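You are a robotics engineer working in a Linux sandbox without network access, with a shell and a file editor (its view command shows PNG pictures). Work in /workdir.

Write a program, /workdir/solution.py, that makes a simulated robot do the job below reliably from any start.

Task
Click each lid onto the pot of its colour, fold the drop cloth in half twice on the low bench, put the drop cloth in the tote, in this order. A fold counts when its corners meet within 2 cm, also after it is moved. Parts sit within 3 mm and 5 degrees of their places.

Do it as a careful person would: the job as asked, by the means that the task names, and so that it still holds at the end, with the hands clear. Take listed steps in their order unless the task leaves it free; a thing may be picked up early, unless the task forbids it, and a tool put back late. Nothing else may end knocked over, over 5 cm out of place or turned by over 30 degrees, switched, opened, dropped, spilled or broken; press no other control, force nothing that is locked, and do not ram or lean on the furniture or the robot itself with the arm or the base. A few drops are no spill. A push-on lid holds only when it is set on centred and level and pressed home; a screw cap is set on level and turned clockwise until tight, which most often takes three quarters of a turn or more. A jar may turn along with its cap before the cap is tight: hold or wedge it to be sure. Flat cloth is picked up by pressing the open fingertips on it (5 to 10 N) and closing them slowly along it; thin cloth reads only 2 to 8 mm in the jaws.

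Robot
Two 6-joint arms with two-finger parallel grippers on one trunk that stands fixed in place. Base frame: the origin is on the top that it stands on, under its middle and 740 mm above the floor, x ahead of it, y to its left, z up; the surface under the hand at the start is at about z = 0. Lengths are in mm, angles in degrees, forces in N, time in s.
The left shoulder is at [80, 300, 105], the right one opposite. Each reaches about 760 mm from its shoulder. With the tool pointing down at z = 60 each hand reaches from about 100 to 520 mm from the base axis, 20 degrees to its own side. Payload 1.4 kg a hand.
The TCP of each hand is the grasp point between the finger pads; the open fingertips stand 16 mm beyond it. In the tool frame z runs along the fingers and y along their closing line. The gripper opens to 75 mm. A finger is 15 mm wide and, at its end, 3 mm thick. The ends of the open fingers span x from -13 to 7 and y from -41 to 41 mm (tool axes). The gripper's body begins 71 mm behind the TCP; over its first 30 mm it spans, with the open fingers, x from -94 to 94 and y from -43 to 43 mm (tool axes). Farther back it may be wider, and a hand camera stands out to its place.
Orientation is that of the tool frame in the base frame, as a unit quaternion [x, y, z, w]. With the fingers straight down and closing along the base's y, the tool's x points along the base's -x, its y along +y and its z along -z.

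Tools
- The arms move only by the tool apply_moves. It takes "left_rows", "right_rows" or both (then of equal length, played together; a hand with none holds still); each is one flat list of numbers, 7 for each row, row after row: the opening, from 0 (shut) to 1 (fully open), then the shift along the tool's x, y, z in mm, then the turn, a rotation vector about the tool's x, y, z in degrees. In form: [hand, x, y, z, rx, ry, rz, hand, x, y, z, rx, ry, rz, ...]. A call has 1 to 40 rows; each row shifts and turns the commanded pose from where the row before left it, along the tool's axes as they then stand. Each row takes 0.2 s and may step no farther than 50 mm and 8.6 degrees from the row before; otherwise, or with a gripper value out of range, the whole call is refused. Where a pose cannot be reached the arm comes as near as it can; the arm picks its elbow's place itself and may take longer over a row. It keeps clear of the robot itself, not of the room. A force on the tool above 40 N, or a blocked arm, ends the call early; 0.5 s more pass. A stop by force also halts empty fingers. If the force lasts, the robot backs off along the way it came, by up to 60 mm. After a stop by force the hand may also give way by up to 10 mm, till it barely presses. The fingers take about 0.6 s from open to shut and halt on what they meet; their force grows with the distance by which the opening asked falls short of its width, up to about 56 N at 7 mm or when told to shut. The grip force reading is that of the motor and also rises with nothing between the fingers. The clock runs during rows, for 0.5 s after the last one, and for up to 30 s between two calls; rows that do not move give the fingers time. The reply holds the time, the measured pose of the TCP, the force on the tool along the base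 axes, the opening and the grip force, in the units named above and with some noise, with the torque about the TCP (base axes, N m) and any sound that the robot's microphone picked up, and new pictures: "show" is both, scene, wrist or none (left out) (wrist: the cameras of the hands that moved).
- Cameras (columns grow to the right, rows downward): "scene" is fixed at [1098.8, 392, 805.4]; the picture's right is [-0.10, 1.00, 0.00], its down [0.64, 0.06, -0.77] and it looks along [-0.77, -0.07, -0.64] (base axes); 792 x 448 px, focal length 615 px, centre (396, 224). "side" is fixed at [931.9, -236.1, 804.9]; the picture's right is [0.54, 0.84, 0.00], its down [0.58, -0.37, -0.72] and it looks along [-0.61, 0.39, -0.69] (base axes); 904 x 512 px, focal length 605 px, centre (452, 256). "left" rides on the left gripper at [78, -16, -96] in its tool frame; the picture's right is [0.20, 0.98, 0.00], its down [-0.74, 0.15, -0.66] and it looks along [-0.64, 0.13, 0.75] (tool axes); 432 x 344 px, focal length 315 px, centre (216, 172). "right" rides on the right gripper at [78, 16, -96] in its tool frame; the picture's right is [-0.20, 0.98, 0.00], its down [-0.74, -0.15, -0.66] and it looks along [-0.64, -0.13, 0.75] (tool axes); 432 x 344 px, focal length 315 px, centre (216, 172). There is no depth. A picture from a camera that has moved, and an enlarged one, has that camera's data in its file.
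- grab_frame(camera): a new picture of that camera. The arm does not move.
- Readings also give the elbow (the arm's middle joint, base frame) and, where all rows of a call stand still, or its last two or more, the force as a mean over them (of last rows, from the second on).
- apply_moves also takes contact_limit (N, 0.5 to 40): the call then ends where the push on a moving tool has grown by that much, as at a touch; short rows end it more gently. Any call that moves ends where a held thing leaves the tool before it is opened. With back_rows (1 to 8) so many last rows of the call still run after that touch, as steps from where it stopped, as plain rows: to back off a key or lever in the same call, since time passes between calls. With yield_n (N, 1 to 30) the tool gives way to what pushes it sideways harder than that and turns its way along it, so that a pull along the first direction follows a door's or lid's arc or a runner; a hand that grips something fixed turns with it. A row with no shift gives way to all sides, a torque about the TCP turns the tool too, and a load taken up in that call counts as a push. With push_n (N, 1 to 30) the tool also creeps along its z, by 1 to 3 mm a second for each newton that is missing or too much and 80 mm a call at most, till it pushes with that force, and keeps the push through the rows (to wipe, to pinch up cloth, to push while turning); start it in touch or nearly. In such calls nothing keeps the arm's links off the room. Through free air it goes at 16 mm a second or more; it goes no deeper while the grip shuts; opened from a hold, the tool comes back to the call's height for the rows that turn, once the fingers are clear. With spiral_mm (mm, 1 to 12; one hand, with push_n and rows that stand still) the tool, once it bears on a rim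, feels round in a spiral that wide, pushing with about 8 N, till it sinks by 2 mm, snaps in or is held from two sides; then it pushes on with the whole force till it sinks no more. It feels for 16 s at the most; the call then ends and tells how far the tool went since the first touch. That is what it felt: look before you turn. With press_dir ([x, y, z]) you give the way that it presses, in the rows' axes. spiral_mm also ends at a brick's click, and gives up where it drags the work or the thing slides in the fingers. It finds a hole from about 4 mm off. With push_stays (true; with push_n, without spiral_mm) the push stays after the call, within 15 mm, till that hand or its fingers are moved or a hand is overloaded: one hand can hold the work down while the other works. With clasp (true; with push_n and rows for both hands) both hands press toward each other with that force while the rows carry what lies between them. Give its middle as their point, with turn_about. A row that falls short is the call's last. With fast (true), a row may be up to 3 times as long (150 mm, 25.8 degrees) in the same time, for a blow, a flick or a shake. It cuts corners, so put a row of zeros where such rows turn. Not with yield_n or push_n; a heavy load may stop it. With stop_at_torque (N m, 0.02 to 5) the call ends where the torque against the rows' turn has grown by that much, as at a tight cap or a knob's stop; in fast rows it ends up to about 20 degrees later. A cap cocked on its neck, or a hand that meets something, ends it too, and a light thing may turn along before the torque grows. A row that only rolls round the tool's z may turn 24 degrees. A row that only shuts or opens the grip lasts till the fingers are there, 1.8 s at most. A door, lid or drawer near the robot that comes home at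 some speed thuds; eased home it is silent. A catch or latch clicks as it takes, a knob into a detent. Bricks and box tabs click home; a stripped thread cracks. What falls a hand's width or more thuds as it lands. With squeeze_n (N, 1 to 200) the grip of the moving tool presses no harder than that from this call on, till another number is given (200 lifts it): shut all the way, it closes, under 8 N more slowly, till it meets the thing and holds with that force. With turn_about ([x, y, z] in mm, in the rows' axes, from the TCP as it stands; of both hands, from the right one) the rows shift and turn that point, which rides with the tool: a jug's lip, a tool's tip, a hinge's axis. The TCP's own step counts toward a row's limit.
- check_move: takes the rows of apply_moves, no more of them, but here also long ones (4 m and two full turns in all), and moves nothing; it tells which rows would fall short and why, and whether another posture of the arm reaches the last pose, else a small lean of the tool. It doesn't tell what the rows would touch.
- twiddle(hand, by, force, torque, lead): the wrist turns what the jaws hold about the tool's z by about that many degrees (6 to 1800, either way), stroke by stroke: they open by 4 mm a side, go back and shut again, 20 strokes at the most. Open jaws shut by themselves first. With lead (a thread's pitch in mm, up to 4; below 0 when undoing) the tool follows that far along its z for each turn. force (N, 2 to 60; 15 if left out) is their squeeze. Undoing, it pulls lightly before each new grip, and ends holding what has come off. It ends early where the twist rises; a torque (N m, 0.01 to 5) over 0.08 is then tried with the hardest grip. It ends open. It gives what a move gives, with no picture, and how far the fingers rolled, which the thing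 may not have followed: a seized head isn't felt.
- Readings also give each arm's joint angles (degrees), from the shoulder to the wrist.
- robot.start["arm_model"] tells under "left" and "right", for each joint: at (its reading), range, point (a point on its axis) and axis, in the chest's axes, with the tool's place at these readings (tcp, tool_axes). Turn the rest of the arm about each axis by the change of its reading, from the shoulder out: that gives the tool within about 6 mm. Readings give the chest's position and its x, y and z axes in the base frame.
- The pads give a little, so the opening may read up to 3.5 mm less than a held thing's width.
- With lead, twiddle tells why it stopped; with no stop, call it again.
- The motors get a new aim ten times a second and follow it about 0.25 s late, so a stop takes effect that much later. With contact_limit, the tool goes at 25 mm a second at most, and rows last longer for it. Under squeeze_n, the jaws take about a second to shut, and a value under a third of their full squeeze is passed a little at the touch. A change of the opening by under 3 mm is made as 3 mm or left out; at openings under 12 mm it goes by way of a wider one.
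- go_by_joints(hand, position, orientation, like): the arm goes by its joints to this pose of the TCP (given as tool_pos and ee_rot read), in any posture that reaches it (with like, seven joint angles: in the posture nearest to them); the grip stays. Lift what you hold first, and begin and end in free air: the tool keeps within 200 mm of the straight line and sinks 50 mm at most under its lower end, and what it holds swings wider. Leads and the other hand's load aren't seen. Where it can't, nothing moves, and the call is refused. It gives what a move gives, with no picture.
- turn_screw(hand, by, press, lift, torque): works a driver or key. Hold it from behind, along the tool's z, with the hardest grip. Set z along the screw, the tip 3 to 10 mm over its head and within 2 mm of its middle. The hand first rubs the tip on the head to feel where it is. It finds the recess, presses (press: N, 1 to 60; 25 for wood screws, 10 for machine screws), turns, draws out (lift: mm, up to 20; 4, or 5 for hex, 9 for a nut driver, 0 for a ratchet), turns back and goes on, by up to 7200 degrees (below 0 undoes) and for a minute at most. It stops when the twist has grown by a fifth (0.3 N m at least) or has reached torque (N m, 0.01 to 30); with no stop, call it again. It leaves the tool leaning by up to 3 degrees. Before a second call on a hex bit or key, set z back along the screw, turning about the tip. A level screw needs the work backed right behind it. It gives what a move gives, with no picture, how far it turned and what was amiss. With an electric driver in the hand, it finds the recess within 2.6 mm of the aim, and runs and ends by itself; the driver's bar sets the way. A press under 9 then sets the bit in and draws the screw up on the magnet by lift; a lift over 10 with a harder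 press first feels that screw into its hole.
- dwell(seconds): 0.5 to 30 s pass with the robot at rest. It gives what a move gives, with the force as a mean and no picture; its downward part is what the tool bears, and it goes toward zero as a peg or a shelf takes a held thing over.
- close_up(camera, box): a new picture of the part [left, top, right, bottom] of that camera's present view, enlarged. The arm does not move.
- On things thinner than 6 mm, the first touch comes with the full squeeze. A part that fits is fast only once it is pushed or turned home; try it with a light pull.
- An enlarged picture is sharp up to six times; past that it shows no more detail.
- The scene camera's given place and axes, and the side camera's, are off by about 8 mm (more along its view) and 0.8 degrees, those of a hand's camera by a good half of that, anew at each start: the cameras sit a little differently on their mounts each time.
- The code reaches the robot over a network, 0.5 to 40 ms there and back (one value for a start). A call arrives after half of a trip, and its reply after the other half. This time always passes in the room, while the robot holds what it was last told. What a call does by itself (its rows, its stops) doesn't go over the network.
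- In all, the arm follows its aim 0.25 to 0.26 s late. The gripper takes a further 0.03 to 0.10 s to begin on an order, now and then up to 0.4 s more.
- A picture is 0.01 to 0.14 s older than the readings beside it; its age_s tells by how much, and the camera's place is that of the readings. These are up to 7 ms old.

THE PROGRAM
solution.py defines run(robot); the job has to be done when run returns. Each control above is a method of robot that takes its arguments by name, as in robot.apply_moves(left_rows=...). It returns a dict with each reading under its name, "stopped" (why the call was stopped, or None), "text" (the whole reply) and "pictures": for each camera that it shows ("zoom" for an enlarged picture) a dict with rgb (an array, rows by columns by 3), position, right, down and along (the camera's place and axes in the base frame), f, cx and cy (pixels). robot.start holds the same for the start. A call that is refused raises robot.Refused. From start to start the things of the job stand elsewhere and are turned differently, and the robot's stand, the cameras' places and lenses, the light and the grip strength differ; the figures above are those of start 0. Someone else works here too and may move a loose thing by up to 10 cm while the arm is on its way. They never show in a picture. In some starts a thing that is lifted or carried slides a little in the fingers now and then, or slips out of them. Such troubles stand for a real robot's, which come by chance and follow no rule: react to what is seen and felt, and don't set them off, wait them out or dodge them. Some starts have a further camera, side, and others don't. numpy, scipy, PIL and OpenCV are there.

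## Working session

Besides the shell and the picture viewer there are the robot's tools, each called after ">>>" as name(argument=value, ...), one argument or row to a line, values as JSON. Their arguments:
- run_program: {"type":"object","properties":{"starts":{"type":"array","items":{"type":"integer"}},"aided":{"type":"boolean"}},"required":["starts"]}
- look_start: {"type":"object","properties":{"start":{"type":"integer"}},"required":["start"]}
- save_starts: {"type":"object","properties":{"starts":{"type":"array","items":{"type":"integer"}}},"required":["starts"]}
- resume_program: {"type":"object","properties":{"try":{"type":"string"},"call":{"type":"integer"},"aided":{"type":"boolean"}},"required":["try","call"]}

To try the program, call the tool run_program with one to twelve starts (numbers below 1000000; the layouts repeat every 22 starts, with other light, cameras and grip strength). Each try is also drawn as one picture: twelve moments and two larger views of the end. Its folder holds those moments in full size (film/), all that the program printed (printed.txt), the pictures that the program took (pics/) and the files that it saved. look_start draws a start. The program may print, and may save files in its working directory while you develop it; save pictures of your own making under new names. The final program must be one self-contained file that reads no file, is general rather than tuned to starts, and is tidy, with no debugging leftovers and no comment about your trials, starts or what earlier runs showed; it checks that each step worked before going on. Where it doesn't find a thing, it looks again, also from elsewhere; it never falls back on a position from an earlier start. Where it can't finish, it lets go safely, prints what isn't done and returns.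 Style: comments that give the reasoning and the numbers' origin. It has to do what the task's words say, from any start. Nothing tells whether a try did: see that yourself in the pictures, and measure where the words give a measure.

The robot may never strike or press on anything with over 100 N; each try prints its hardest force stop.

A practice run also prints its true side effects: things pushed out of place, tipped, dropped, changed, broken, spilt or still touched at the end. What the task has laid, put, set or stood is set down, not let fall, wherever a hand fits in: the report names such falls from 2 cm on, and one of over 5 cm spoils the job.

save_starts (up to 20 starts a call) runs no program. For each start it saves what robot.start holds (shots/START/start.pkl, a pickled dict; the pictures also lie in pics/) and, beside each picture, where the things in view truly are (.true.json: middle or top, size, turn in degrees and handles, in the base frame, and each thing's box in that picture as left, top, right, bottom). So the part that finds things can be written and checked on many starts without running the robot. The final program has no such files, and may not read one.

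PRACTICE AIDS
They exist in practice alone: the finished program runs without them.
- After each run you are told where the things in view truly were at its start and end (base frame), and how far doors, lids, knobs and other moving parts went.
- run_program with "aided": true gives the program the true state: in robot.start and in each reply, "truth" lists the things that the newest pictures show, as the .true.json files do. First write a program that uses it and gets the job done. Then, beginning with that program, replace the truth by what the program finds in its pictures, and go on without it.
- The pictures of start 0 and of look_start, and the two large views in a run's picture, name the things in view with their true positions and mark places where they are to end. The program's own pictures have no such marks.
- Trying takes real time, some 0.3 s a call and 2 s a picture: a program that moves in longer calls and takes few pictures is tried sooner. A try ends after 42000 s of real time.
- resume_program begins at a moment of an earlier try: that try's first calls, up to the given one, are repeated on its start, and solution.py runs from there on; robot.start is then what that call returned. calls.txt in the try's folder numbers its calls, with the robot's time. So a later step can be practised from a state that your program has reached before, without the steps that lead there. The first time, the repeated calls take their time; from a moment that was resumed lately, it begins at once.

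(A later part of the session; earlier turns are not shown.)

```bash
cd /workdir; cat src/a_core.py src/b_motion.py
```

```text
import itertools
from contextlib import suppress
from functools import cached_property

import cv2
import numpy as np
from scipy.ndimage import binary_fill_holes, map_coordinates, maximum_filter1d
from scipy.spatial.transform import Rotation

# ----------------------------------------------------------------------------
# Geometry (mm and radians; base frame, the bench top is z = 0)
# ----------------------------------------------------------------------------

DEG = np.pi / 180
UP = np.array([0.0, 0.0, 1.0])
DOWN = np.diag([-1.0, 1.0, -1.0])  # tool axes: fingers down, closing along y


class Trouble(Exception):
    """A step has not worked; the text says why."""


SETBACKS = (Trouble, ValueError, IndexError)  # numpy's two tell that a search has come up empty


def unit(v):
    v = np.asarray(v, float)
    return v / np.maximum(np.linalg.norm(v, axis=-1, keepdims=True), 1e-9)


def norm(v):
    return np.linalg.norm(v, axis=-1)


def turn(axis, angle):
    """Rotation matrices about coordinate axis 0, 1 or 2."""
    angle = np.asarray(angle, float)
    i, j = (axis + 1) % 3, (axis + 2) % 3
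    m = np.zeros(angle.shape + (3, 3))
    m[..., axis, axis] = 1
    m[..., i, i] = m[..., j, j] = np.cos(angle)
    m[..., j, i] = np.sin(angle)
    m[..., i, j] = -np.sin(angle)
    return m


def from_rotvec(v):
    return Rotation.from_rotvec(v).as_matrix()


def to_rotvec(m):
    return Rotation.from_matrix(m).as_rotvec()


def heading(v):
    v = np.asarray(v, float)
    return np.arctan2(v[..., 1], v[..., 0])


def along(angle):
    """Level unit vectors with these headings."""
    angle = np.asarray(angle, float)
    return np.stack([np.cos(angle), np.sin(angle), 0 * angle], -1)


def wrap(angle):
    return (angle + np.pi) % (2 * np.pi) - np.pi


def at_height(p, z):
    p = np.asarray(p, float)
    return np.stack([p[..., 0], p[..., 1], z + 0 * p[..., 0]], -1)


def tool_axes(yaw, lean=0.0, swing=0.0):
    """The hand turned by yaw about the vertical, its tips leant ahead about the
    closing line and swung sideways."""
    return turn(2, yaw) @ turn(1, -np.asarray(lean, float)) @ turn(0, swing) @ DOWN


def grid(*axes):
    return [a.ravel() for a in np.meshgrid(*axes, indexing="ij")]


def box_corners(centre, half):
    signs = np.array(list(itertools.product((-1, 1), repeat=3)))
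    return np.asarray(centre, float) + signs * half


class Unknown:
    """Numbers for the pictures to settle: what is expected, and how far off they may be."""

    def __init__(self, give, expected=0.0):
        self.give = np.array(give, float)
        self.expected = np.zeros(len(give)) + expected
        self.value = self.expected.copy()


class View:
    """A picture with its pinhole camera; axes has the rows right, down, along."""

    def __init__(self, picture):
        self.rgb = picture["rgb"]
        self.size = np.array(self.rgb.shape[1::-1])
        self.f = picture["f"]
        self.centre = np.array([picture["cx"], picture["cy"]]) - 0.5
        u, _, v = np.linalg.svd([picture["right"], picture["down"], picture["along"]])
        self.told = np.array(picture["position"], float), u @ v
        self.place, self.axes = self.told

    def pixel(self, points):
        q = (np.asarray(points, float) - self.place) @ self.axes.T
        return self.centre + self.f * q[..., :2] / np.maximum(q[..., 2:], 1.0)

    def ray(self, pixels):
        xy = (np.asarray(pixels, float) - self.centre) / self.f
        return unit(np.concatenate([xy, np.ones_like(xy[..., :1])], -1) @ self.axes)

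    def on_level(self, pixels, z):
        d = self.ray(pixels)
        return self.place + d * ((z - self.place[2]) / np.minimum(d[..., 2], -1e-3))[..., None]

    def shows(self, points, border=2):
        u = self.pixel(points)
        return np.all((u > border) & (u < self.size - 1 - border), -1)

    def sample(self, image, points):
        """The image's values at these places in the room, 0 outside the picture."""
        u = self.pixel(points)
        return map_coordinates(image, [u[..., 1], u[..., 0]], order=1)

    def mm_per_pixel(self, point):
        return norm(point - self.place) / self.f


# ----------------------------------------------------------------------------
# One arm: kinematics, the error of its readings, its bulk
# ----------------------------------------------------------------------------

# Link sizes from robot.start["arm_model"]. The six angles are base yaw, shoulder,
# elbow, wrist pitch, wrist swing and roll, all 0 with the upper arm upright and
# the fingers down.
SHOULDER_OUT, UPPER_ARM, FOREARM, WRIST_DROP = 20.0, 264.0, np.array([245.0, 0, 60]), 74.0
WRIST_TO_TCP = np.array([44.0, 0, 166.3])
TIP = np.array([3.0, 0, 16])  # middle of the fingers' ends, tool axes
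JAW = 75.0
# Joint springs in N mm per radian, from motor torque over lag when pressing.
STIFFNESS = np.array([80.0, 80, 80, 10, 10, 10]) * 1000
BACKLASH = 0.25 * DEG  # of the base joint, behind its encoder
USUAL_POSTURE = np.array([0, 22, -10, -12, 0, 0]) * DEG


class Arm:
    def __init__(self, name, reply):
        self.name = name
        self.side = 1 if name == "left" else -1
        yaw = sorted([148 * self.side, -173 * self.side])
        # The elbow is kept 19 degrees short of straight, where the arm is singular.
        self.low = np.array([yaw[0], -88, -57, -178, -88, -118]) * DEG
        self.high = np.array([yaw[1], 118, 85, -2, 88, 118]) * DEG
        # Found by the survey: joint offsets (6), their slopes over the angle (6), the shift (3)
        # and turn (3) of the camera on its mount, and the TCP's error in the usual posture (3).
        # That error is small however large the offsets are, so they shift the base against it.
        self.errors = Unknown(np.repeat([3 * DEG, 0.7 * DEG, 5, 0.5 * DEG, 5], [6, 6, 3, 3, 3]))
        self.lever = np.zeros((3, 6))
        self.lever = self.jacobian(USUAL_POSTURE, self.forward(USUAL_POSTURE)[0])
        self.blur = 6.0  # how far the fingers may be from where its camera expects them
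        self.local = np.zeros(6)  # what the latest close look adds to the error model
        self.slack = 0.0
        self.read(reply)
        self.aim = self.reading.copy()  # what the motors are told
        self.lead = np.zeros(6)  # the part of the aim that only overcomes friction
        self.grip = min(self.opening / JAW, 1.0)
        self.wish = DOWN  # the tool's axes while it carries cloth, as far as the joints allow
        self.hold = None  # how it holds the cloth
        self.dropped = self.base  # where it last let go of the cloth

    @property
    def drift(self):
        return self.errors.value[18:] - self.lever @ self.errors.value[:6]

    @property
    def base(self):
        return self.drift + [60, 300 * self.side, 105]

    def read(self, reply):
        place = reply[self.name + "_tool_pos"] + self.drift
        axes = Rotation.from_quat(reply[self.name + "_ee_rot"]).as_matrix()
        self.reading = self.inverse(place, axes, clip=True)
        self.opening = reply[self.name + "_opening"]
        self.squeeze = reply[self.name + "_gripper_force"]

    def chain(self, q):
        """Points on the six joints and the TCP, the joints' axes, and the tool's axes."""
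        q = np.asarray(q, float)
        r1 = turn(2, q[..., 0])
        r2 = r1 @ turn(1, q[..., 1])
        r3 = r2 @ turn(1, q[..., 2])
        r4 = r3 @ turn(1, q[..., 3])
        r5 = r4 @ turn(0, q[..., 4])
        tool = r5 @ turn(2, q[..., 5]) @ DOWN
        base = self.base
        shoulder = base + SHOULDER_OUT * r1[..., 0]
        elbow = shoulder + UPPER_ARM * r2[..., 2]
        pitch = elbow + r3 @ FOREARM
        wrist = pitch - WRIST_DROP * r4[..., 2]
        points = [base + 0 * wrist, shoulder, elbow, pitch, wrist, wrist,
                  wrist + tool @ WRIST_TO_TCP]
        axes = [r1[..., 2], r1[..., 1], r1[..., 1], r1[..., 1], r4[..., 0], r5[..., 2]]
        return np.stack(points, -2), np.stack(axes, -2), tool

    def forward(self, q):
        points, _, tool = self.chain(q)
        return points[..., 6, :], tool

    def inverse(self, place, tool, clip=False):
        """Joint angles, elbow up, for TCP poses; NaN where the arm is too short."""
        wrist = place - tool @ WRIST_TO_TCP - self.base
        yaw = heading(wrist)
        m = turn(2, -yaw) @ tool @ DOWN
        pitch = np.arctan2(m[..., 0, 2], m[..., 2, 2])
        out = norm(wrist[..., :2]) - SHOULDER_OUT + WRIST_DROP * np.sin(pitch)
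        up = wrist[..., 2] + WRIST_DROP * np.cos(pitch)
        fore = norm(FOREARM)
        cos = (out ** 2 + up ** 2 - UPPER_ARM ** 2 - fore ** 2) / (2 * UPPER_ARM * fore)
        bend = np.arccos(np.clip(cos, -1, 1))
        if not clip:
            bend = np.where(np.abs(cos) > 1, np.nan, bend)
        shoulder = np.arctan2(out, up) - np.arctan2(fore * np.sin(bend),
                                                    UPPER_ARM + fore * np.cos(bend))
        elbow = bend - np.arctan2(FOREARM[0], FOREARM[2])
        return np.stack([yaw, shoulder, elbow, pitch - shoulder - elbow,
                         np.arcsin(np.clip(-m[..., 1, 2], -1, 1)),
                         np.arctan2(m[..., 1, 0], m[..., 1, 1])], -1)

    def for_tip(self, tip, tool):
        return self.inverse(tip - tool @ TIP, tool)

    def true_angles(self, reading):
        offset, slope = self.errors.value[:12].reshape(2, 6)
        return reading + offset + slope * (reading - USUAL_POSTURE)

    def read_angles(self, q):
        offset, slope = self.errors.value[:12].reshape(2, 6)
        return (q - self.local - offset + slope * USUAL_POSTURE) / (1 + slope)

    @property
    def q(self):
        """Where the links truly are."""
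        return self.true_angles(self.reading) + self.local - [self.slack, 0, 0, 0, 0, 0]

    @property
    def pose(self):
        return self.forward(self.q)

    @property
    def tip(self):
        place, tool = self.pose
        return place + tool @ TIP

    def ends(self, margin):
        """The lowest and the highest true angles that leave the joints this margin."""
        return self.true_angles(self.low + margin), self.true_angles(self.high - margin)

    def room_in_joints(self, q):
        """The least angle to a joint's end; negative where q is out of reach."""
        reading = self.read_angles(q)
        room = np.minimum(reading - self.low, self.high - reading).min(-1)
        return np.where(np.isnan(room), -1.0, room)

    def friction(self, q):
        """How far each joint trails a slow aim. Measured by moving to and fro: the
        shoulder's share grows with the arm's reach, as its load does."""
        reach = norm((self.chain(q)[0][..., 3, :] - self.base)[..., :2])
        trail = np.zeros(np.shape(q)) + [0.2, 0, 0.8, 0.8, 0.9, 0.8]
        trail[..., 1] = np.clip(reach / 500 + 0.3, 0.5, 1.4)
        return trail * DEG

    def jacobian(self, q, point):
        points, axes, _ = self.chain(q)
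        return np.cross(axes, point - points[:6]).T

    def hand_bulk(self, opening):
        """Spheres (x, y, z, radius; tool axes) that fill fingers, body and camera."""
        spheres = [(78, -16 * self.side, -100, 17), (40, -8 * self.side, -110, 10),
                   (-44, 0, -105, 34), (-44, 0, -150, 34)]
        for sign in (-1, 1):
            # A finger is a wedge: (z, its two edges in x, its thickness).
            for z, back, front, thick in ((14.5, 0, 5, 3), (6, -6, 5, 5), (-4, -13, 4, 7),
                                          (-18, -23, 2, 11), (-35, -36, -2, 18),
                                          (-55, -62, -8, 26)):
                for x in (back, front):
                    spheres.append((x, sign * (opening + thick) / 2, z, thick / 2))
            spheres += [(x, sign * y, -80, 13) for x in (-80, -45, -10)
                        for y in (20, max(40, opening / 2 + 22))]
        return np.array(spheres, float)

    def bulk(self, q, opening=None):
        """Centres and radii of spheres that fill the arm; the links' come first."""
        points, axes, tool = self.chain(q)
        shoulder, elbow, pitch, wrist = (points[..., i, :] for i in (1, 2, 3, 4))
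        links = [shoulder + (elbow - shoulder) * t for t in (0, 0.25, 0.5, 0.75, 1)]
        links += [elbow + (pitch - elbow) * t for t in (0.25, 0.5, 0.75, 1)]
        links += [wrist, wrist + 50 * axes[..., 4, :]]
        hand = self.hand_bulk(self.grip * JAW if opening is None else opening)
        placed = points[..., 6:, :] + hand[:, :3] @ np.swapaxes(tool, -1, -2)
        radii = np.r_[50, 40, 40, 42, 52, 45, 42, 42, 48, 36, 36, hand[:, 3]]
        return np.concatenate([np.stack(links, -2), placed], -2), radii


LINK_SPHERES = 11
# The spheres of Arm.bulk in convex groups: links, the hand's body, then the two fingers.
ARM_PARTS = [np.r_[0:5], np.r_[4:9], np.r_[8:11], np.r_[9:11, 13:15, 27:33, 45:51],
             np.r_[11:13], np.r_[15:27], np.r_[33:45]]



# ----------------------------------------------------------------------------
# Moving the arms
# ----------------------------------------------------------------------------

ROW_SHIFT, ROW_TURN = 49.0, 8.4 * DEG  # just under what apply_moves allows


def joint_line(q0, q1):
    steps = int(np.abs(q1 - q0).max() / (1.5 * DEG)) + 2
    return np.linspace(q0, q1, steps)


def pose_line(pose0, pose1, steps=None):
    """Places and tool axes on the straight way between two poses."""
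    (p0, r0), (p1, r1) = pose0, pose1
    rotvec = to_rotvec(r0.T @ r1)
    steps = steps or int(max(norm(p1 - p0) / 5, norm(rotvec) / (1.5 * DEG))) + 2
    t = np.linspace(0, 1, steps)[:, None]
    return p0 + (p1 - p0) * t, r0 @ from_rotvec(rotvec * t)


def box_distance(points, centre, yaw, half):
    local = np.abs((points - centre) @ turn(2, yaw)) - half
    return norm(np.maximum(local, 0)) + np.minimum(local.max(-1), 0)


def post_distance(points, centre, radius, top):
    """Distance to an upright cylinder that stands on the bench."""
    out = norm(points[..., :2] - centre[:2]) - radius
    up = points[..., 2] - top
    return np.hypot(np.maximum(out, 0), np.maximum(up, 0)) + np.minimum(np.maximum(out, up), 0)


class Mover:
    """Plays paths of true joint angles, and knows what the arms may run into."""

    def __init__(self, robot):
        self.robot = robot
        self.reply = robot.start
        self.left, self.right = Arm("left", robot.start), Arm("right", robot.start)
        self.arms = (self.left, self.right)
        self.things = []  # each has a method distance(points)
        self.sounds = ""
        self.stop = None  # why the last move was cut short

    def other(self, arm):
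        return self.right if arm is self.left else self.left

    # -- clearance ------------------------------------------------------------

    def clearance(self, arm, q, opening=None, ignore=(), touch=0.0):
        """The arm's least gap to the things, the bench and the robot's fixed parts. The
        fingertips' gap to the bench counts as wider by touch."""
        q = np.nan_to_num(q)
        centres, radii = arm.bulk(q, opening)
        gap = centres[..., 2] + touch * (radii < 6)
        for thing in self.things:
            if thing not in ignore:
                gap = np.minimum(gap, thing.distance(centres))
        # The trunk is a post on a foot. A higher bench with bottles stands behind it. The
        # radii include the 25 mm or so by which check_move keeps off the robot's own parts.
        origin = np.zeros(3)
        gap = np.minimum(gap, post_distance(centres, origin, 85, 115))
        gap = np.minimum(gap, post_distance(centres, origin, 50, 1500))
        gap = np.minimum(gap, centres[..., 0] + 140)
        gap = np.minimum(gap, post_distance(centres, self.other(arm).base, 75, 170))
        own = post_distance(centres[..., LINK_SPHERES:, :], arm.base, 78, 170)
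        upper = norm(centres[..., LINK_SPHERES:, None, :] - centres[..., None, 1:4, :])
        own = np.minimum(own, upper.min(-1) - 62)
        # The two spheres at the shoulder never leave the arm's own foot.
        return np.minimum((gap - radii)[..., 2:].min(-1), (own - radii[LINK_SPHERES:]).min(-1))

    def gap_between(self, arm, q, q_other=None):
        """The least gap between this arm at q and the other one."""
        other = self.other(arm)
        a, ra = arm.bulk(np.nan_to_num(q))
        b, rb = other.bulk(other.q if q_other is None else np.nan_to_num(q_other))
        keep = (ra > 8) | (ra < 2)  # the fingers' middles add nothing here
        d = norm(a[..., keep, None, :] - b[..., None, keep, :]) - ra[keep, None] - rb[keep]
        return d.min((-1, -2)) - 30  # the robot refuses to bring its arms nearer

    def is_free(self, arm, q, gap=15.0, **options):
        q = np.asarray(q)
        free = np.atleast_1d(arm.room_in_joints(q) > 2.5 * DEG)
        q = np.atleast_2d(q)
        if free.any():
            free[free] = self.clearance(arm, q[free], **options) > gap
        if free.any():
            free[free] = self.gap_between(arm, q[free]) > 15
        return free

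    # -- playing rows ---------------------------------------------------------

    def send(self, aims, grips=None, **options):
        """Takes each arm's aims, one a row. False if the robot stopped on the way."""
        count = len(next(iter(aims.values())))
        poses = {arm: arm.forward(np.vstack([arm.aim, aims[arm]])) for arm in aims}
        rows = {arm: [] for arm in aims}
        stride = 3 if options.get("fast") else 1
        for k in range(count):
            steps = {arm: (p[k + 1] - p[k], to_rotvec(r[k].T @ r[k + 1]))
                     for arm, (p, r) in poses.items()}
            parts = int(max(max(norm(shift) / ROW_SHIFT, norm(rotvec) / ROW_TURN)
                            for shift, rotvec in steps.values()) / stride) + 1
            for arm, (shift, rotvec) in steps.items():
                if grips and arm in grips:
                    arm.grip = float(np.clip(grips[arm][k], 0, 1))
                for i in range(parts):
                    axes = poses[arm][1][k] @ from_rotvec(rotvec * i / parts)
                    rows[arm].append([arm.grip, *(shift @ axes / parts), *(rotvec / parts / DEG)])
        for first in range(0, len(next(iter(rows.values()))), 40):
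            try:
                self.take(self.robot.apply_moves(**options, **{
                    arm.name + "_rows": np.round(rows[arm][first:first + 40], 4).ravel().tolist()
                    for arm in rows}))
                short = "out of reach" in self.reply["text"]
                self.stop = self.reply["stopped"] or ("out of reach" if short else None)
            except self.robot.Refused as refusal:
                self.stop = str(refusal)
                note('refused', refusal)
            if self.stop:
                for arm in aims:
                    self.reset_aim(arm)
                return False
        for arm in aims:
            arm.aim = np.array(aims[arm][-1])
        return True

    def reset_aim(self, arm):
        """After a stop the robot's own aim is unknown. Going to where the hand is sets it."""
        try:
            self.take(self.robot.go_by_joints(
                hand=arm.name, position=self.reply[arm.name + "_tool_pos"],
                orientation=self.reply[arm.name + "_ee_rot"]))
        except self.robot.Refused:
            pass
        arm.aim, arm.lead = arm.reading.copy(), np.zeros(6)

    def take(self, reply):
        self.reply = reply
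        self.sounds += " ".join(line for line in reply["text"].split("\n") if "heard" in line)
        for arm in self.arms:
            arm.read(reply)

    def follow(self, paths, speed=180.0, rest=0, ease=(2, 3)):
        """Plays paths of true joint angles (of equal length) together, at this speed of
        the TCP in mm/s, easing in and out over so many rows. Each joint's aim leads by its
        friction."""
        cost = 0
        for arm, path in paths.items():
            if arm.room_in_joints(path).min() < min(arm.room_in_joints(arm.q), 0) - 0.5 * DEG:
                raise Trouble(f"the {arm.name} arm cannot reach")
            place, tool = arm.forward(path)
            angle = norm(to_rotvec(np.swapaxes(tool[:-1], 1, 2) @ tool[1:]))
            angle = np.maximum(angle, np.abs(np.diff(path, axis=0)).max(1) / 1.5)
            cost = np.maximum(cost, np.maximum(norm(np.diff(place, axis=0)) / (0.2 * speed),
                                               angle / (DEG * np.clip(speed / 25, 3, 7.5))))
        cost = np.r_[0, np.cumsum(cost + 1e-9)]
        rows = np.arange(1, int(cost[-1] + sum(ease) / 2) + 1)
        pace = np.minimum(1, np.minimum(rows / ease[0], rows[::-1] / ease[1]))
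        marks = np.cumsum(pace) / pace.sum() * cost[-1]
        aims = {}
        for arm, path in paths.items():
            wanted = arm.read_angles(np.stack([np.interp(marks, cost, j) for j in path.T], 1))
            trail = arm.friction(wanted)
            trail[:, 0] += BACKLASH
            now = arm.reading - [arm.slack, 0, 0, 0, 0, 0]
            # What friction does not explain of the present lag is sag; it holds nearby.
            sag = np.clip(arm.aim - arm.reading - arm.lead, -1.5 * DEG, 1.5 * DEG)
            leads = []
            for step, most in zip(np.diff(np.vstack([now, wanted]), axis=0), trail):
                # The lead builds up over the first half degree of a joint's travel.
                arm.lead = np.clip(arm.lead + 4 * step, -most, most)
                arm.slack = np.clip(arm.slack + 4 * step[0], -BACKLASH, BACKLASH)
                leads.append(arm.lead)
            fade = np.exp(-norm(wanted - now) / (40 * DEG))[:, None]
            aims[arm] = np.clip(wanted + leads + sag * fade, arm.low, arm.high)
            aims[arm] = np.vstack([aims[arm]] + [aims[arm][-1]] * rest)
        return self.send(aims)

    def wait(self, arm, rows=2):
        return self.send({arm: [arm.aim] * rows})

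    def set_jaws(self, openings, rows=1):
        """Brings the jaws of these arms to these widths in so many rows."""
        grips = {arm: np.linspace(arm.grip, width / JAW, rows + 1)[1:]
                 for arm, width in openings.items()}
        return self.send({arm: [arm.aim] * rows for arm in openings}, grips)

    def straight(self, arm, place, tool=None, speed=120.0, rest=0):
        pose = arm.pose
        line = pose_line(pose, (place, pose[1] if tool is None else tool))
        return self.follow({arm: arm.inverse(*line)}, speed, rest)

    def nudge(self, arm, shift):
        """A small, exact shift of the fingertips by the three big joints. A joint that turns
        back must first wind its spring through the friction; that is done in parts, so that
        it does not overshoot."""
        step = np.linalg.solve(arm.jacobian(arm.q, arm.tip)[:, :3], shift)
        step[np.abs(step) < 0.04 * DEG] = 0
        way, most = np.sign(step), arm.friction(arm.q)[:3] + [BACKLASH, 0, 0]
        wound = way * arm.lead[:3] / most
        lead = np.where(way == 0, arm.lead[:3], way * most * np.clip(wound + 0.25, 0.25, 1))
        start, before = arm.aim, arm.reading
        aim = start + np.r_[0.9 * step + lead - arm.lead[:3], 0, 0, 0]
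        played = self.send({arm: [start + (aim - start) * t for t in (0.5, 0.85, 1, 1)]})
        moved = (arm.reading - before)[:3]
        slack = np.clip(arm.slack + moved[0], -BACKLASH, BACKLASH)
        moved[0] -= slack - arm.slack
        arm.slack = slack
        arm.lead[:3] = np.where(way * moved > 0.05 * DEG, way * most,
                                np.clip(lead + 0.9 * step, -most, most))
        return played

    def settle(self, arm, tip, tolerance=1.5, tries=4):
        for _ in range(tries):
            error = tip - arm.tip
            pushing = norm(self.reply[arm.name + "_force"]) > 12
            if norm(error) < tolerance or pushing or not self.nudge(arm, error):
                break

    def bear(self, arm, force, rest_aim, rows=3):
        """Winds the joints' springs so that the fingertips push with just this force. A
        plain shift of the soft arm into the work would also drag it sideways."""
        aim = rest_aim + arm.jacobian(arm.q, arm.tip).T @ force / STIFFNESS
        return self.send({arm: np.linspace(arm.aim, aim, rows + 1)[1:]})

    # -- free travel ----------------------------------------------------------

    def route(self, arm, goal):
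        """A clear path to the goal: the straight one in the joints, or over postures
        with the hand raised and drawn in."""
        start = arm.q

        def wide_enough(gaps, way):
            """25 mm, or near an end of the way as much as is there."""
            ends = np.minimum(gaps[0] + 0.1 * way, max(gaps[-1], 4) + 0.1 * (way[-1] - way))
            return np.all(gaps > np.minimum(25, ends - 4))

        def raised(q, shoulder, elbow):
            pitch = min(-8 * DEG, q[1:4].sum() - (shoulder + elbow) * DEG)
            return np.r_[q[0], shoulder * DEG, elbow * DEG, pitch, 0.5 * q[4], q[5]]

        def lifted(q, by):
            return q - np.array([0, by, by, -by / 2, 0, 0]) * DEG

        options = [[]]
        for by in (6, 12, 20):
            options += [[lifted((start + goal) / 2, by)], [lifted(start, by), lifted(goal, by)]]
        for posture in ((0, -15), (-20, 0), (-35, 15)):
            high = [raised(start, *posture), raised(goal, *posture)]
            options += [high, [lifted(start, 8), *high, lifted(goal, 8)]]
        for vias in options:
            stops = [start, *(np.clip(via, *arm.ends(6 * DEG)) for via in vias), goal]
            path = np.vstack([joint_line(a, b) for a, b in zip(stops, stops[1:])])
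            way = np.r_[0, np.cumsum(norm(np.diff(arm.forward(path)[0], axis=0)))]
            if (wide_enough(self.clearance(arm, path), way)
                    and wide_enough(self.gap_between(arm, path), way)):
                return path
        return None

    def travel(self, arm, goal, speed=240.0, rest=0):
        for _ in range(2):
            path = self.route(arm, goal)
            if path is None:
                raise Trouble(f"no clear way for the {arm.name} arm")
            if self.follow({arm: path}, speed, rest):
                return
        raise Trouble(f"the {arm.name} arm was stopped: {self.stop}")
```

```bash
cd /workdir; cat src/f_hands.py src/g_chart.py
```

```text
# ----------------------------------------------------------------------------
# Handling cloth: where the fingertips go matters, the hand's attitude less
# ----------------------------------------------------------------------------

def posture(arm, tip, wish, seed, rounds=4):
    """Joint angles near the seed that bring the fingertips there, with the tool's axes as
    near to the wish as the joints' ranges let them be."""
    q = seed.copy()
    low, high = arm.ends(9 * DEG)
    high[2] = 45 * DEG  # bent further, the elbow brings the hand too near the arm's foot
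    for _ in range(rounds):
        points, axes, tool = arm.chain(q)
        at = points[6] + tool @ TIP
        excess = np.clip(q, low, high) - q
        # Weights in mm per radian: attitude, joint ends, size of the step.
        slopes = np.vstack([np.cross(axes, at - points[:6]).T, 8 * axes.T,
                            np.diag(40.0 * (excess != 0)), 6 * np.eye(6)])
        misfit = np.r_[tip - at, 8 * to_rotvec(wish @ tool.T), 40 * excess, np.zeros(6)]
        step = np.linalg.lstsq(slopes, misfit, rcond=None)[0]
        q += step / max(1, np.abs(step).max() / (4 * DEG))
    return q


def through(stops, count):
    """So many points on each leg of the way through these stops."""
    return np.vstack([np.linspace(a, b, count + 1)[1:] for a, b in zip(stops, stops[1:])])


def blend(start, end, shares):
    """Tool axes so far on the way from start to end."""
    return start @ from_rotvec(to_rotvec(start.swapaxes(-1, -2) @ end) * np.clip(shares, 0, 1)[:, None])


def yaw_of(tool):
    """The yaw of tool_axes."""
    return heading(tool[..., 1]) - np.pi / 2


def shortfall(value, wanted, least):
    """A cost that grows as a value falls below what is wanted; endless below the least."""
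    return np.where(value < least, np.inf, np.maximum(wanted - value, 0))


class Layer:
    """Cloth that lies anywhere on the bench up to this height."""

    def __init__(self, height):
        self.height = height

    def distance(self, points):
        return points[..., 2] - self.height


class Drape:
    """Cloth that hangs from a hand."""

    def __init__(self, tip):
        self.tip = tip

    def distance(self, points):
        return post_distance(points, self.tip, 45, self.tip[2] - 20)


class Hands(LidFitter):
    # -- planning -------------------------------------------------------------

    def from_front(self, points):
        """How far these places lie from the bench's front edge, 230 mm beyond the board's middle."""
        return self.board_pose[0][0] + 230 - points[..., 0]

    def from_tote(self, points):
        return box_distance(points, self.tote.place, heading(self.tote.axes[:, 0]), np.r_[Tote.HALF, 999])

    def room(self, points, overhang=0.0):
        """How far these places lie from all that stands on the bench, and from its front edge."""
        # The board is 310 by 170 mm. What stands on it keeps 15 mm from its edge.
        middle, yaw = self.board_pose
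        above, points = points[..., 2] > 25, at_height(points, 0)
        gaps = [box_distance(points, middle, yaw, [155, 85, 999]) + 15 * above,
                self.from_tote(points), self.from_front(points) + overhang, points[..., 0] + 60,
                norm(points) - 60]
        gaps += [box_distance(points, at_height(arm.base, 0), 0, [45, 105, 999])
                 for arm in self.arms]
        gaps += [norm(points - at_height(lid.place, 0)) - Lid.RADIUS for lid in self.lids.values()]
        return np.min(gaps, 0)

    def room_for_fingers(self, places, tools, opening):
        return np.minimum(*(self.room(places + side * (opening / 2 + 4) * tools[..., 1])
                            for side in (-1, 1)))

    @staticmethod
    def bulge(arm, tools, way, opening):
        """How far the hand stands out beyond its fingertips in this direction."""
        spheres = arm.hand_bulk(opening)
        return ((unit(way)[..., None, :] @ tools)[..., 0, :] @ (spheres[:, :3] - TIP).T
                + spheres[:, 3]).max(-1)

    def strain_aloft(self, arm, tips):
        """The cost of holding the fingertips at these places (N, 3) in the air."""
        leans = np.arange(0, 121, 12)
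        tools = tool_axes(heading(tips - arm.base)[:, None] + 0 * leans, leans * DEG)
        q = arm.for_tip(tips[:, None], tools)
        cost = shortfall(arm.room_in_joints(q) / DEG, 20, 8) / 2 + leans / 60
        q = q[np.arange(len(q)), cost.argmin(1)]
        return (cost.min(1) + shortfall(self.clearance(arm, q, 0), 45, 15) / 10
                + shortfall(norm((tips - arm.base)[:, :2]), 270, 205) / 20
                + np.where(tips[:, 2] < 95, shortfall(self.from_tote(tips), 60, 25) / 8, 0))

    def strain_at_bench(self, arm, places, yaws, spread=30, both_ways=False, opening=50,
                        fence=None, alone=False):
        """For each place the cost and the tool axes of the easiest way to touch it, facing
        within so many degrees of its yaw (or, both ways, of the opposite one). A fence is the
        way from there to where the other hand will be."""
        places, yaws = np.atleast_2d(places), np.atleast_1d(yaws)
        single = len(places) == 1
        off, back, lean = grid(np.arange(-spread, spread + 1, 5 if single else 15),
                               np.arange(1 + both_ways), np.arange(-20, 46, 5 if single else 10))
        tools = tool_axes(yaws[:, None] + (off + 180 * back) * DEG, lean * DEG + 0 * yaws[:, None])
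        q = np.array([arm.for_tip(places[:, None] + up * UP, tools) for up in (0, 45)])
        cost = shortfall(arm.room_in_joints(q).min(0) / DEG, 14, 4)
        cost += np.abs(lean - 8) / 8 + np.abs(off) / 5 + 4 * back
        cost += shortfall(self.room_for_fingers(places[:, None], tools, opening), 25, 10) / 3
        if fence is not None:
            fence = np.atleast_2d(fence)[:, None]
            cost += shortfall(norm(fence) / 2 - self.bulge(arm, tools, fence, opening), 32, 20) / 2
        rows, best = np.arange(len(places))[:, None], np.argsort(cost)[:, :150 if single else 5]
        q, cost = q[:, rows, best], cost[rows, best]
        cost += shortfall(self.clearance(arm, q[0], opening, touch=30), 25, 4) / 3
        if single and not alone:
            cost += shortfall(self.gap_between(arm, q).min(0), 35, 8) / 3
        return cost.min(1), tools[rows[:, 0], best[rows[:, 0], cost.argmin(1)]]

    def plan_touch(self, arm, place, yaw, **options):
        cost, tools = self.strain_at_bench(arm, place, yaw, **options)
        if np.isinf(cost[0]):
            raise Trouble(f"the cloth lies out of the {arm.name} hand's reach")
        return tools[0]

    # -- moving ---------------------------------------------------------------

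    def tip_path(self, arm, tips, wish=None):
        """A joint path along these fingertip places. The attitude goes over to a new wish,
        and as the hand rises to fingers that point outward, which reach highest."""
        # The wrist cannot hold the hand up right in front of its own foot.
        out = (tips - arm.base) * [1, 1, 0]
        tips = tips + unit(out) * np.maximum(np.minimum(215, 120 + tips[:, 2] / 2) - norm(out), 0)[:, None]
        old, arm.wish = arm.wish, arm.wish if wish is None else wish
        lows = pose_line((UP, old), (UP, arm.wish), len(tips) + 1)[1][1:]
        # Rolled so, the jaws lie flat in the plane of the hanging cloth.
        roll = -70 * DEG * np.sin(arm.hold.yaw) if arm.hold else 0.0
        highs = tool_axes(heading(tips - arm.base), 70 * DEG + 0 * tips[:, 2]) @ turn(2, roll)
        axes = blend(lows, highs, (tips[:, 2] - 130) / 380)
        path = [arm.q]
        for tip, wanted in zip(tips, blend(arm.pose[1], axes, np.arange(1, len(tips) + 1) / 20)):
            path.append(posture(arm, tip, wanted, path[-1]))
        place, tool = arm.forward(np.array(path[1:]))
        if norm(place + tool @ TIP - tips).max() > 40:
            raise Trouble(f"the {arm.name} arm cannot reach")

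    def carry(self, ways, wishes=None, speed=150.0, rest=0, ease=(2, 3)):
        """Moves these arms' fingertips together through their stops."""
        paths = {arm: self.tip_path(arm, through([arm.tip, *stops], max(4, 48 // len(stops))),
                                    (wishes or {}).get(arm)) for arm, stops in ways.items()}
        arm = next(iter(paths))
        note('carry', {a.name: ways[a][-1] for a in ways}, 'gap', self.gap_between(arm, paths[arm], paths.get(self.other(arm))).min(), 'clear', [int(self.clearance(a, paths[a], touch=60).min()) for a in paths])
        if not self.follow(paths, speed, rest, ease):
            raise Trouble(f"the cloth was not carried through: {self.stop}")

    def among(self, cloth, move):
        """Makes a free move that also keeps off the cloth."""
        things, self.things = self.things, self.things + cloth
        try:
            return move()
        finally:
            self.things = things

    def look_at(self, arm, target, yaw, cloth, distance=270):
        """A picture of a place from about that far, as steep as can be, facing about this way;
        None if the camera cannot get there."""
        off, lean, far = grid(np.arange(-90, 91, 15), np.arange(-25, 46, 10),
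                              np.arange(220, 461, 40))
        tools, mount = tool_axes(yaw + off * DEG, lean * DEG), self.mounts[arm]
        sight = tools @ (mount.ray(mount.size * [0.5, 0.28]) @ mount.tool)
        q = arm.inverse(target - far[:, None] * sight - tools @ mount.mount[0], tools)
        cost = np.abs(off) / 12 + np.abs(far - distance) / 30 + 12 * (1 + sight[:, 2])
        cost += shortfall(arm.room_in_joints(q) / DEG, 12, 4)
        # Pots and tote, 62 mm high, should not stand in the line of sight.
        cost += shortfall(self.room(target + 62 * sight / sight[:, 2:]), 45, -np.inf) / 6

        def go():
            free = np.flatnonzero(self.is_free(arm, q, 20))
            for k in free[np.argsort(cost[free])][:8]:
                path = self.route(arm, q[k])
                if path is not None and self.follow({arm: path}, 260):
                    return self.hand_shot(arm)
            return None

        return self.among(cloth, go)

    def squeeze_on(self, arm, place, tool, force=7.0):
        """From just above: presses the open fingertips on the cloth and shuts them slowly."""
        self.straight(arm, place + 7 * UP - tool @ TIP, tool, speed=50, rest=1)
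        self.settle(arm, place + 6 * UP, 3, 3)
        self.dip(arm, arm.tip[2] - place[2])
        rest = arm.aim
        self.bear(arm, -force * UP, rest)
        note('pressed', arm.tip - place, self.reply[arm.name + '_force'], 'level', np.arcsin(arm.pose[1][2, 1]) / DEG)
        # The press reads 14 N at most. More means that a finger stands on something.
        if self.reply[arm.name + "_force"][2] > 18:
            self.bear(arm, 0 * UP, rest, 2)
            return False
        # Under squeeze_n the jaws shut slowly, and then keep squeezing as the cloth gives.
        # Rows that stand quite still would each wait for the fingers.
        stir = np.outer(np.arange(8) % 2, np.eye(6)[5]) * 0.3 * DEG
        if not self.send({arm: arm.aim + stir}, {arm: np.zeros(8)}, squeeze_n=50):
            self.bear(arm, -force * UP, rest)
            self.send({arm: [arm.aim] * 2}, squeeze_n=50)
        self.bear(arm, 0 * UP, rest, 2)
        arm.wish = tool
        note('shut', arm.tip - place, arm.opening, arm.squeeze)
        return arm.opening >= 0.6  # empty jaws read 0, a single layer about 1.5 mm


# ----------------------------------------------------------------------------
# Seeing the cloth on the bench
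# ----------------------------------------------------------------------------

HEM = 9.0  # a dark stitch line runs this far inside each edge


class Corner:
    """A corner of the cloth's outline; inward is the heading of its bisector. So much of each
    edge as blunt tells is missing next to the apex, where the tip is tucked under."""

    def __init__(self, place, inward, blunt=0.0):
        self.place, self.inward, self.blunt = at_height(place, 1.0), inward, blunt
        self.angle = 90 * DEG
        self.straight = 0.0  # the share of the worse edge that lies on a line
        self.hems = np.zeros(2)  # how dark the stitch lines are, right and left

    def edge(self, side):
        """The way along the right (-1) or left (1) edge, and the way out over it."""
        way = self.inward + side * self.angle / 2
        return along(way), along(way + side * np.pi / 2)

    @property
    def square(self):
        return abs(self.angle - 90 * DEG) < 14 * DEG and self.straight > 0.6

    @property
    def hemmed(self):
        """Only a true corner that lies about flat shows the stitch line along both edges."""
        return self.hems.min() > 0.013

    @property
    def flat(self):
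        return self.hemmed and 55 < self.angle / DEG < 117 and self.straight > 0.25

    @property
    def likely(self):
        """Worth a closer look; from afar the stitches are faint."""
        return self.flat or self.square and (self.hems.min() > 0.005 or self.hems.max() > 0.02)

    def __repr__(self):
        return '%s(%s in %.0f angle %.0f straight %.2f hems %s)' % ('Blunt' if self.blunt else 'Corner', self.place[:2], self.inward / DEG, self.angle / DEG, self.straight, self.hems * 100)


class Chart:
    """A square of the bench as seen from above, drawn from one picture."""

    def __init__(self, shot, centre, half, room, step=1.0, z=1.0):
        self.shot, self.step = shot, step
        count = len(np.arange(-half, half + 1, step))
        self.places = square_round(centre, half, step, z).reshape(count, count, 3)
        # Things up to the pots' and the tote's height may stand in the line of sight.
        way = shot.place - self.places
        self.seen = shot.sees(self.places)
        for up in (0, 30, 62):
            self.seen &= room(self.places + way * up / way[..., 2:]) > 4
        blur = max(0.6, 0.5 * step / shot.mm_per_pixel(centre))
        rgb = cv2.GaussianBlur(shot.rgb.astype(np.float32), (0, 0), blur)
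        red, self.light, blue = (np.log(shot.sample(rgb[..., c], self.places) + 6) for c in range(3))
        # Cloth that faces up is about 0.25 paler than the wood. The weight of red is the one
        # at which the warm sun and its shadows cancel.
        self.pale = blue - 0.75 * red
        self.pale -= self.level_of_wood()
        self.cloth = np.clip((self.pale - 0.05) / 0.12, 0, 1) * self.seen

    def level_of_wood(self):
        """A plane through the commonest low values; sheen and lens shade tilt it."""
        if self.seen.sum() < 200:
            return 0.0
        offsets = (self.places - self.places.mean((0, 1)))[..., :2] / 100
        terms = np.dstack([offsets, np.ones(self.seen.shape)])
        level = np.percentile(self.pale[self.seen], 30)
        for _ in range(5):
            wood = self.seen & (np.abs(self.pale - level) < 0.08)
            a = terms[wood]
            level = terms @ np.linalg.solve(a.T @ a + np.diag([0.03, 0.03, 1e-6]) * (len(a) + 1),
                                            a.T @ self.pale[wood])
        return level

    def at(self, image, points):
        index = (np.asarray(points) - self.places[0, 0]) / self.step
        return map_coordinates(image, [index[..., 0], index[..., 1]], float, order=1)

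    def corner_fits(self, places, headings, lengths):
        """How well right angles at these places, facing these ways, part cloth from wood. An
        edge counts as far as both its sides are in view; 12 mm of it give a fit of 0.7."""
        fits = []
        for way in headings:
            sides = []
            for side in (-1, 1):
                ahead, out = Corner(UP, way).edge(side)
                edge = places[:, None] + lengths[:, None] * ahead
                inner, outer = edge - 3.5 * out, edge + 4 * out
                seen = self.at(self.seen, inner) * self.at(self.seen, outer)
                steps = (self.at(self.cloth, inner) - self.at(self.cloth, outer)) * seen
                beyond = places[:, None] + np.arange(-9, 4, 4)[:, None] * ahead + 4 * out
                sides.append(steps.sum(1) / (seen.sum(1) + 1.2) - 0.3 * self.at(self.cloth, beyond).mean(1))
            fits.append(np.minimum(*sides))
        return np.array(fits)

    def stack(self, expected, reach):
        """The outline's corner where several layers lie on each other, or None."""
        places = square_round(expected.place, reach, max(1.5, reach / 35), 1.0)
        headings = expected.inward + np.arange(-21, 22, 3) * DEG
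        fits = self.corner_fits(places, headings, np.arange(7, 56, 4))
        way, k = np.nonzero(fits > fits.max() - 0.06)
        close = norm(places[k] - places[fits.max(0).argmax()]) < 12
        corner = Corner(places[k[close]].mean(0), headings[way[close]].mean())
        corner.hems = np.array([self.stitches(corner, side) for side in (-1, 1)])
        note('stack', fits.max(), corner, 'expected', expected.place)
        return corner if fits.max() > 0.5 else None

    def best_fits(self, apexes, headings, blunt):
        """The four best corners with their apex in this mask."""
        every = max(1, round((2 + blunt / 20) / self.step))
        places = self.places[::every, ::every][apexes[::every, ::every]]
        fits = self.corner_fits(places, headings, blunt + np.arange(7, 40, 4))
        found = []
        while fits.size and fits.max() > 0.45 and len(found) < 4:
            way, k = np.unravel_index(fits.argmax(), fits.shape)
            found.append(self.refine(Corner(places[k], headings[way], blunt)))
            fits[:, norm(places - places[k]) < 22] = 0
        return found

    def corners(self, near, reach, inward, spread):
        """The corners within reach of a place that face about this way, the best first."""
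        cloth = (self.cloth > 0.5).astype(np.uint8)
        rim = cv2.morphologyEx(cloth, cv2.MORPH_GRADIENT, np.ones((5, 5), np.uint8)) > 0
        outside = np.minimum(cv2.distanceTransform(1 - cloth, cv2.DIST_L2, 3), 99) * self.step
        within = self.seen & (norm((self.places - near)[..., :2]) < reach)
        headings = inward + np.arange(-spread, spread + DEG, 8 * DEG)
        found = self.best_fits(within & rim, headings, 0)
        for corner in self.best_fits(within & (outside > 4) & (outside < 24), headings, 22):
            corner.place += (self.at(outside, corner.place[None]) - 3) * along(corner.inward)
            if corner.flat and corner.square and all(norm(corner.place - other.place) > 25
                                                     for other in found if other.flat):
                found.append(corner)
        return sorted(found, key=lambda c: (c.flat, c.square), reverse=True)

    def refine(self, corner):
        """Lays the corner's two edges on the steepest steps from cloth to wood."""
        lengths = corner.blunt + np.arange(5, 46, 1.5)
        for reach in (6, 3):
            steps = np.arange(-reach - 2, reach + 2.1, 0.5)
            lines, shares = [], []
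            for side in (-1, 1):
                ahead, out = corner.edge(side)
                points = corner.place + lengths[:, None, None] * ahead + steps[:, None] * out
                pale = self.at(self.pale, points)
                drop = pale[:, :-6] - pale[:, 6:]
                found = steps[3:-3][drop.argmax(1)]
                seen = self.at(self.seen, points).min(1) > 0.9
                sharp = seen & (drop.max(1) > 0.06)
                weights, line = sharp.astype(float), np.zeros(2)
                terms = np.c_[np.ones(len(lengths)), lengths / 25]
                for _ in range(4):
                    weighted = terms.T * weights
                    line = np.linalg.solve(weighted @ terms + 0.02 * np.eye(2), weighted @ found)
                    weights = sharp / (1 + (found - terms @ line) ** 2)
                shares.append((weights > 0.35).sum() / max(seen.sum(), 14))
                lines.append((corner.place + line[0] * out, unit(ahead + line[1] / 25 * out)))
            (a, right), (b, left) = lines
            shift = np.linalg.solve(np.c_[right[:2], -left[:2]], (b - a)[:2])[0]
            corner.place, corner.inward = a + shift * right, heading(right + left)
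            corner.angle, corner.straight = np.arccos(right @ left), min(shares)
        corner.hems = np.array([self.stitches(corner, side) for side in (-1, 1)])
        return corner

    def stitches(self, corner, side):
        """How much darker than its two sides the best wavy line just inside an edge is."""
        ahead, out = corner.edge(side)
        points = (corner.place + (0.7 * corner.blunt + np.arange(13, 47, 1.5))[:, None, None] * ahead
                  - (HEM + np.arange(-5, 6.1, 0.5))[:, None] * out)
        apart = max(2.0, 2.2 * self.shot.mm_per_pixel(corner.place)) * out
        middle, *sides = (self.at(self.light, points + k * apart) for k in (0, -1, 1))
        seen = self.at(self.seen, points).min(1) > 0.9
        # Clipped, so that a short, dark crease does not pass for a line.
        sums = np.zeros(points.shape[1])
        for darkness in np.clip(np.minimum(*sides) - middle, -0.02, 0.03)[seen]:
            sums = darkness + maximum_filter1d(sums, 3)
        return sums.max() / max(seen.sum(), 12)

    def disc(self, radius):
        return cv2.getStructuringElement(cv2.MORPH_ELLIPSE, (2 * round(radius / self.step) + 1,) * 2)

    def silhouette(self):
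        """Where crumpled cloth hides the wood, and where that can be told. Its shaded sides
        are not pale, but sharp edges enclose them. The wood's grain runs along y."""
        smooth = cv2.GaussianBlur(self.pale, (0, 0), 1.5 / self.step)
        slope_x, slope_y = np.gradient(smooth, self.step)
        slope = np.hypot(0.5 * slope_x, slope_y)
        sure = cv2.erode(self.seen.astype(np.uint8), self.disc(5)) > 0
        grain = np.median(slope[sure]) if sure.any() else 0
        mask = sure & ((slope > max(0.012, 5 * grain)) | (smooth > 0.13))
        mask = cv2.morphologyEx(mask.astype(np.uint8), cv2.MORPH_CLOSE, self.disc(6))
        mask = cv2.erode(binary_fill_holes(mask).astype(np.uint8), self.disc(2))
        return cv2.morphologyEx(mask, cv2.MORPH_OPEN, self.disc(4)), sure


def cloth_places(charts):
    """The largest patch that most of these charts show as cloth. What stands high above the
    bench falls on other places in each view, and is voted out."""
    masks, sure = np.array([chart.silhouette() for chart in charts]).swapaxes(0, 1)
    cloth = (masks & sure).sum(0) > 0.6 * sure.sum(0)
    labels = cv2.connectedComponents(cv2.dilate(cloth.astype(np.uint8), charts[0].disc(8)))[1]
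    largest = np.bincount(labels[cloth], minlength=1).argmax()
    return charts[0].places[cloth & (labels == largest)]
```

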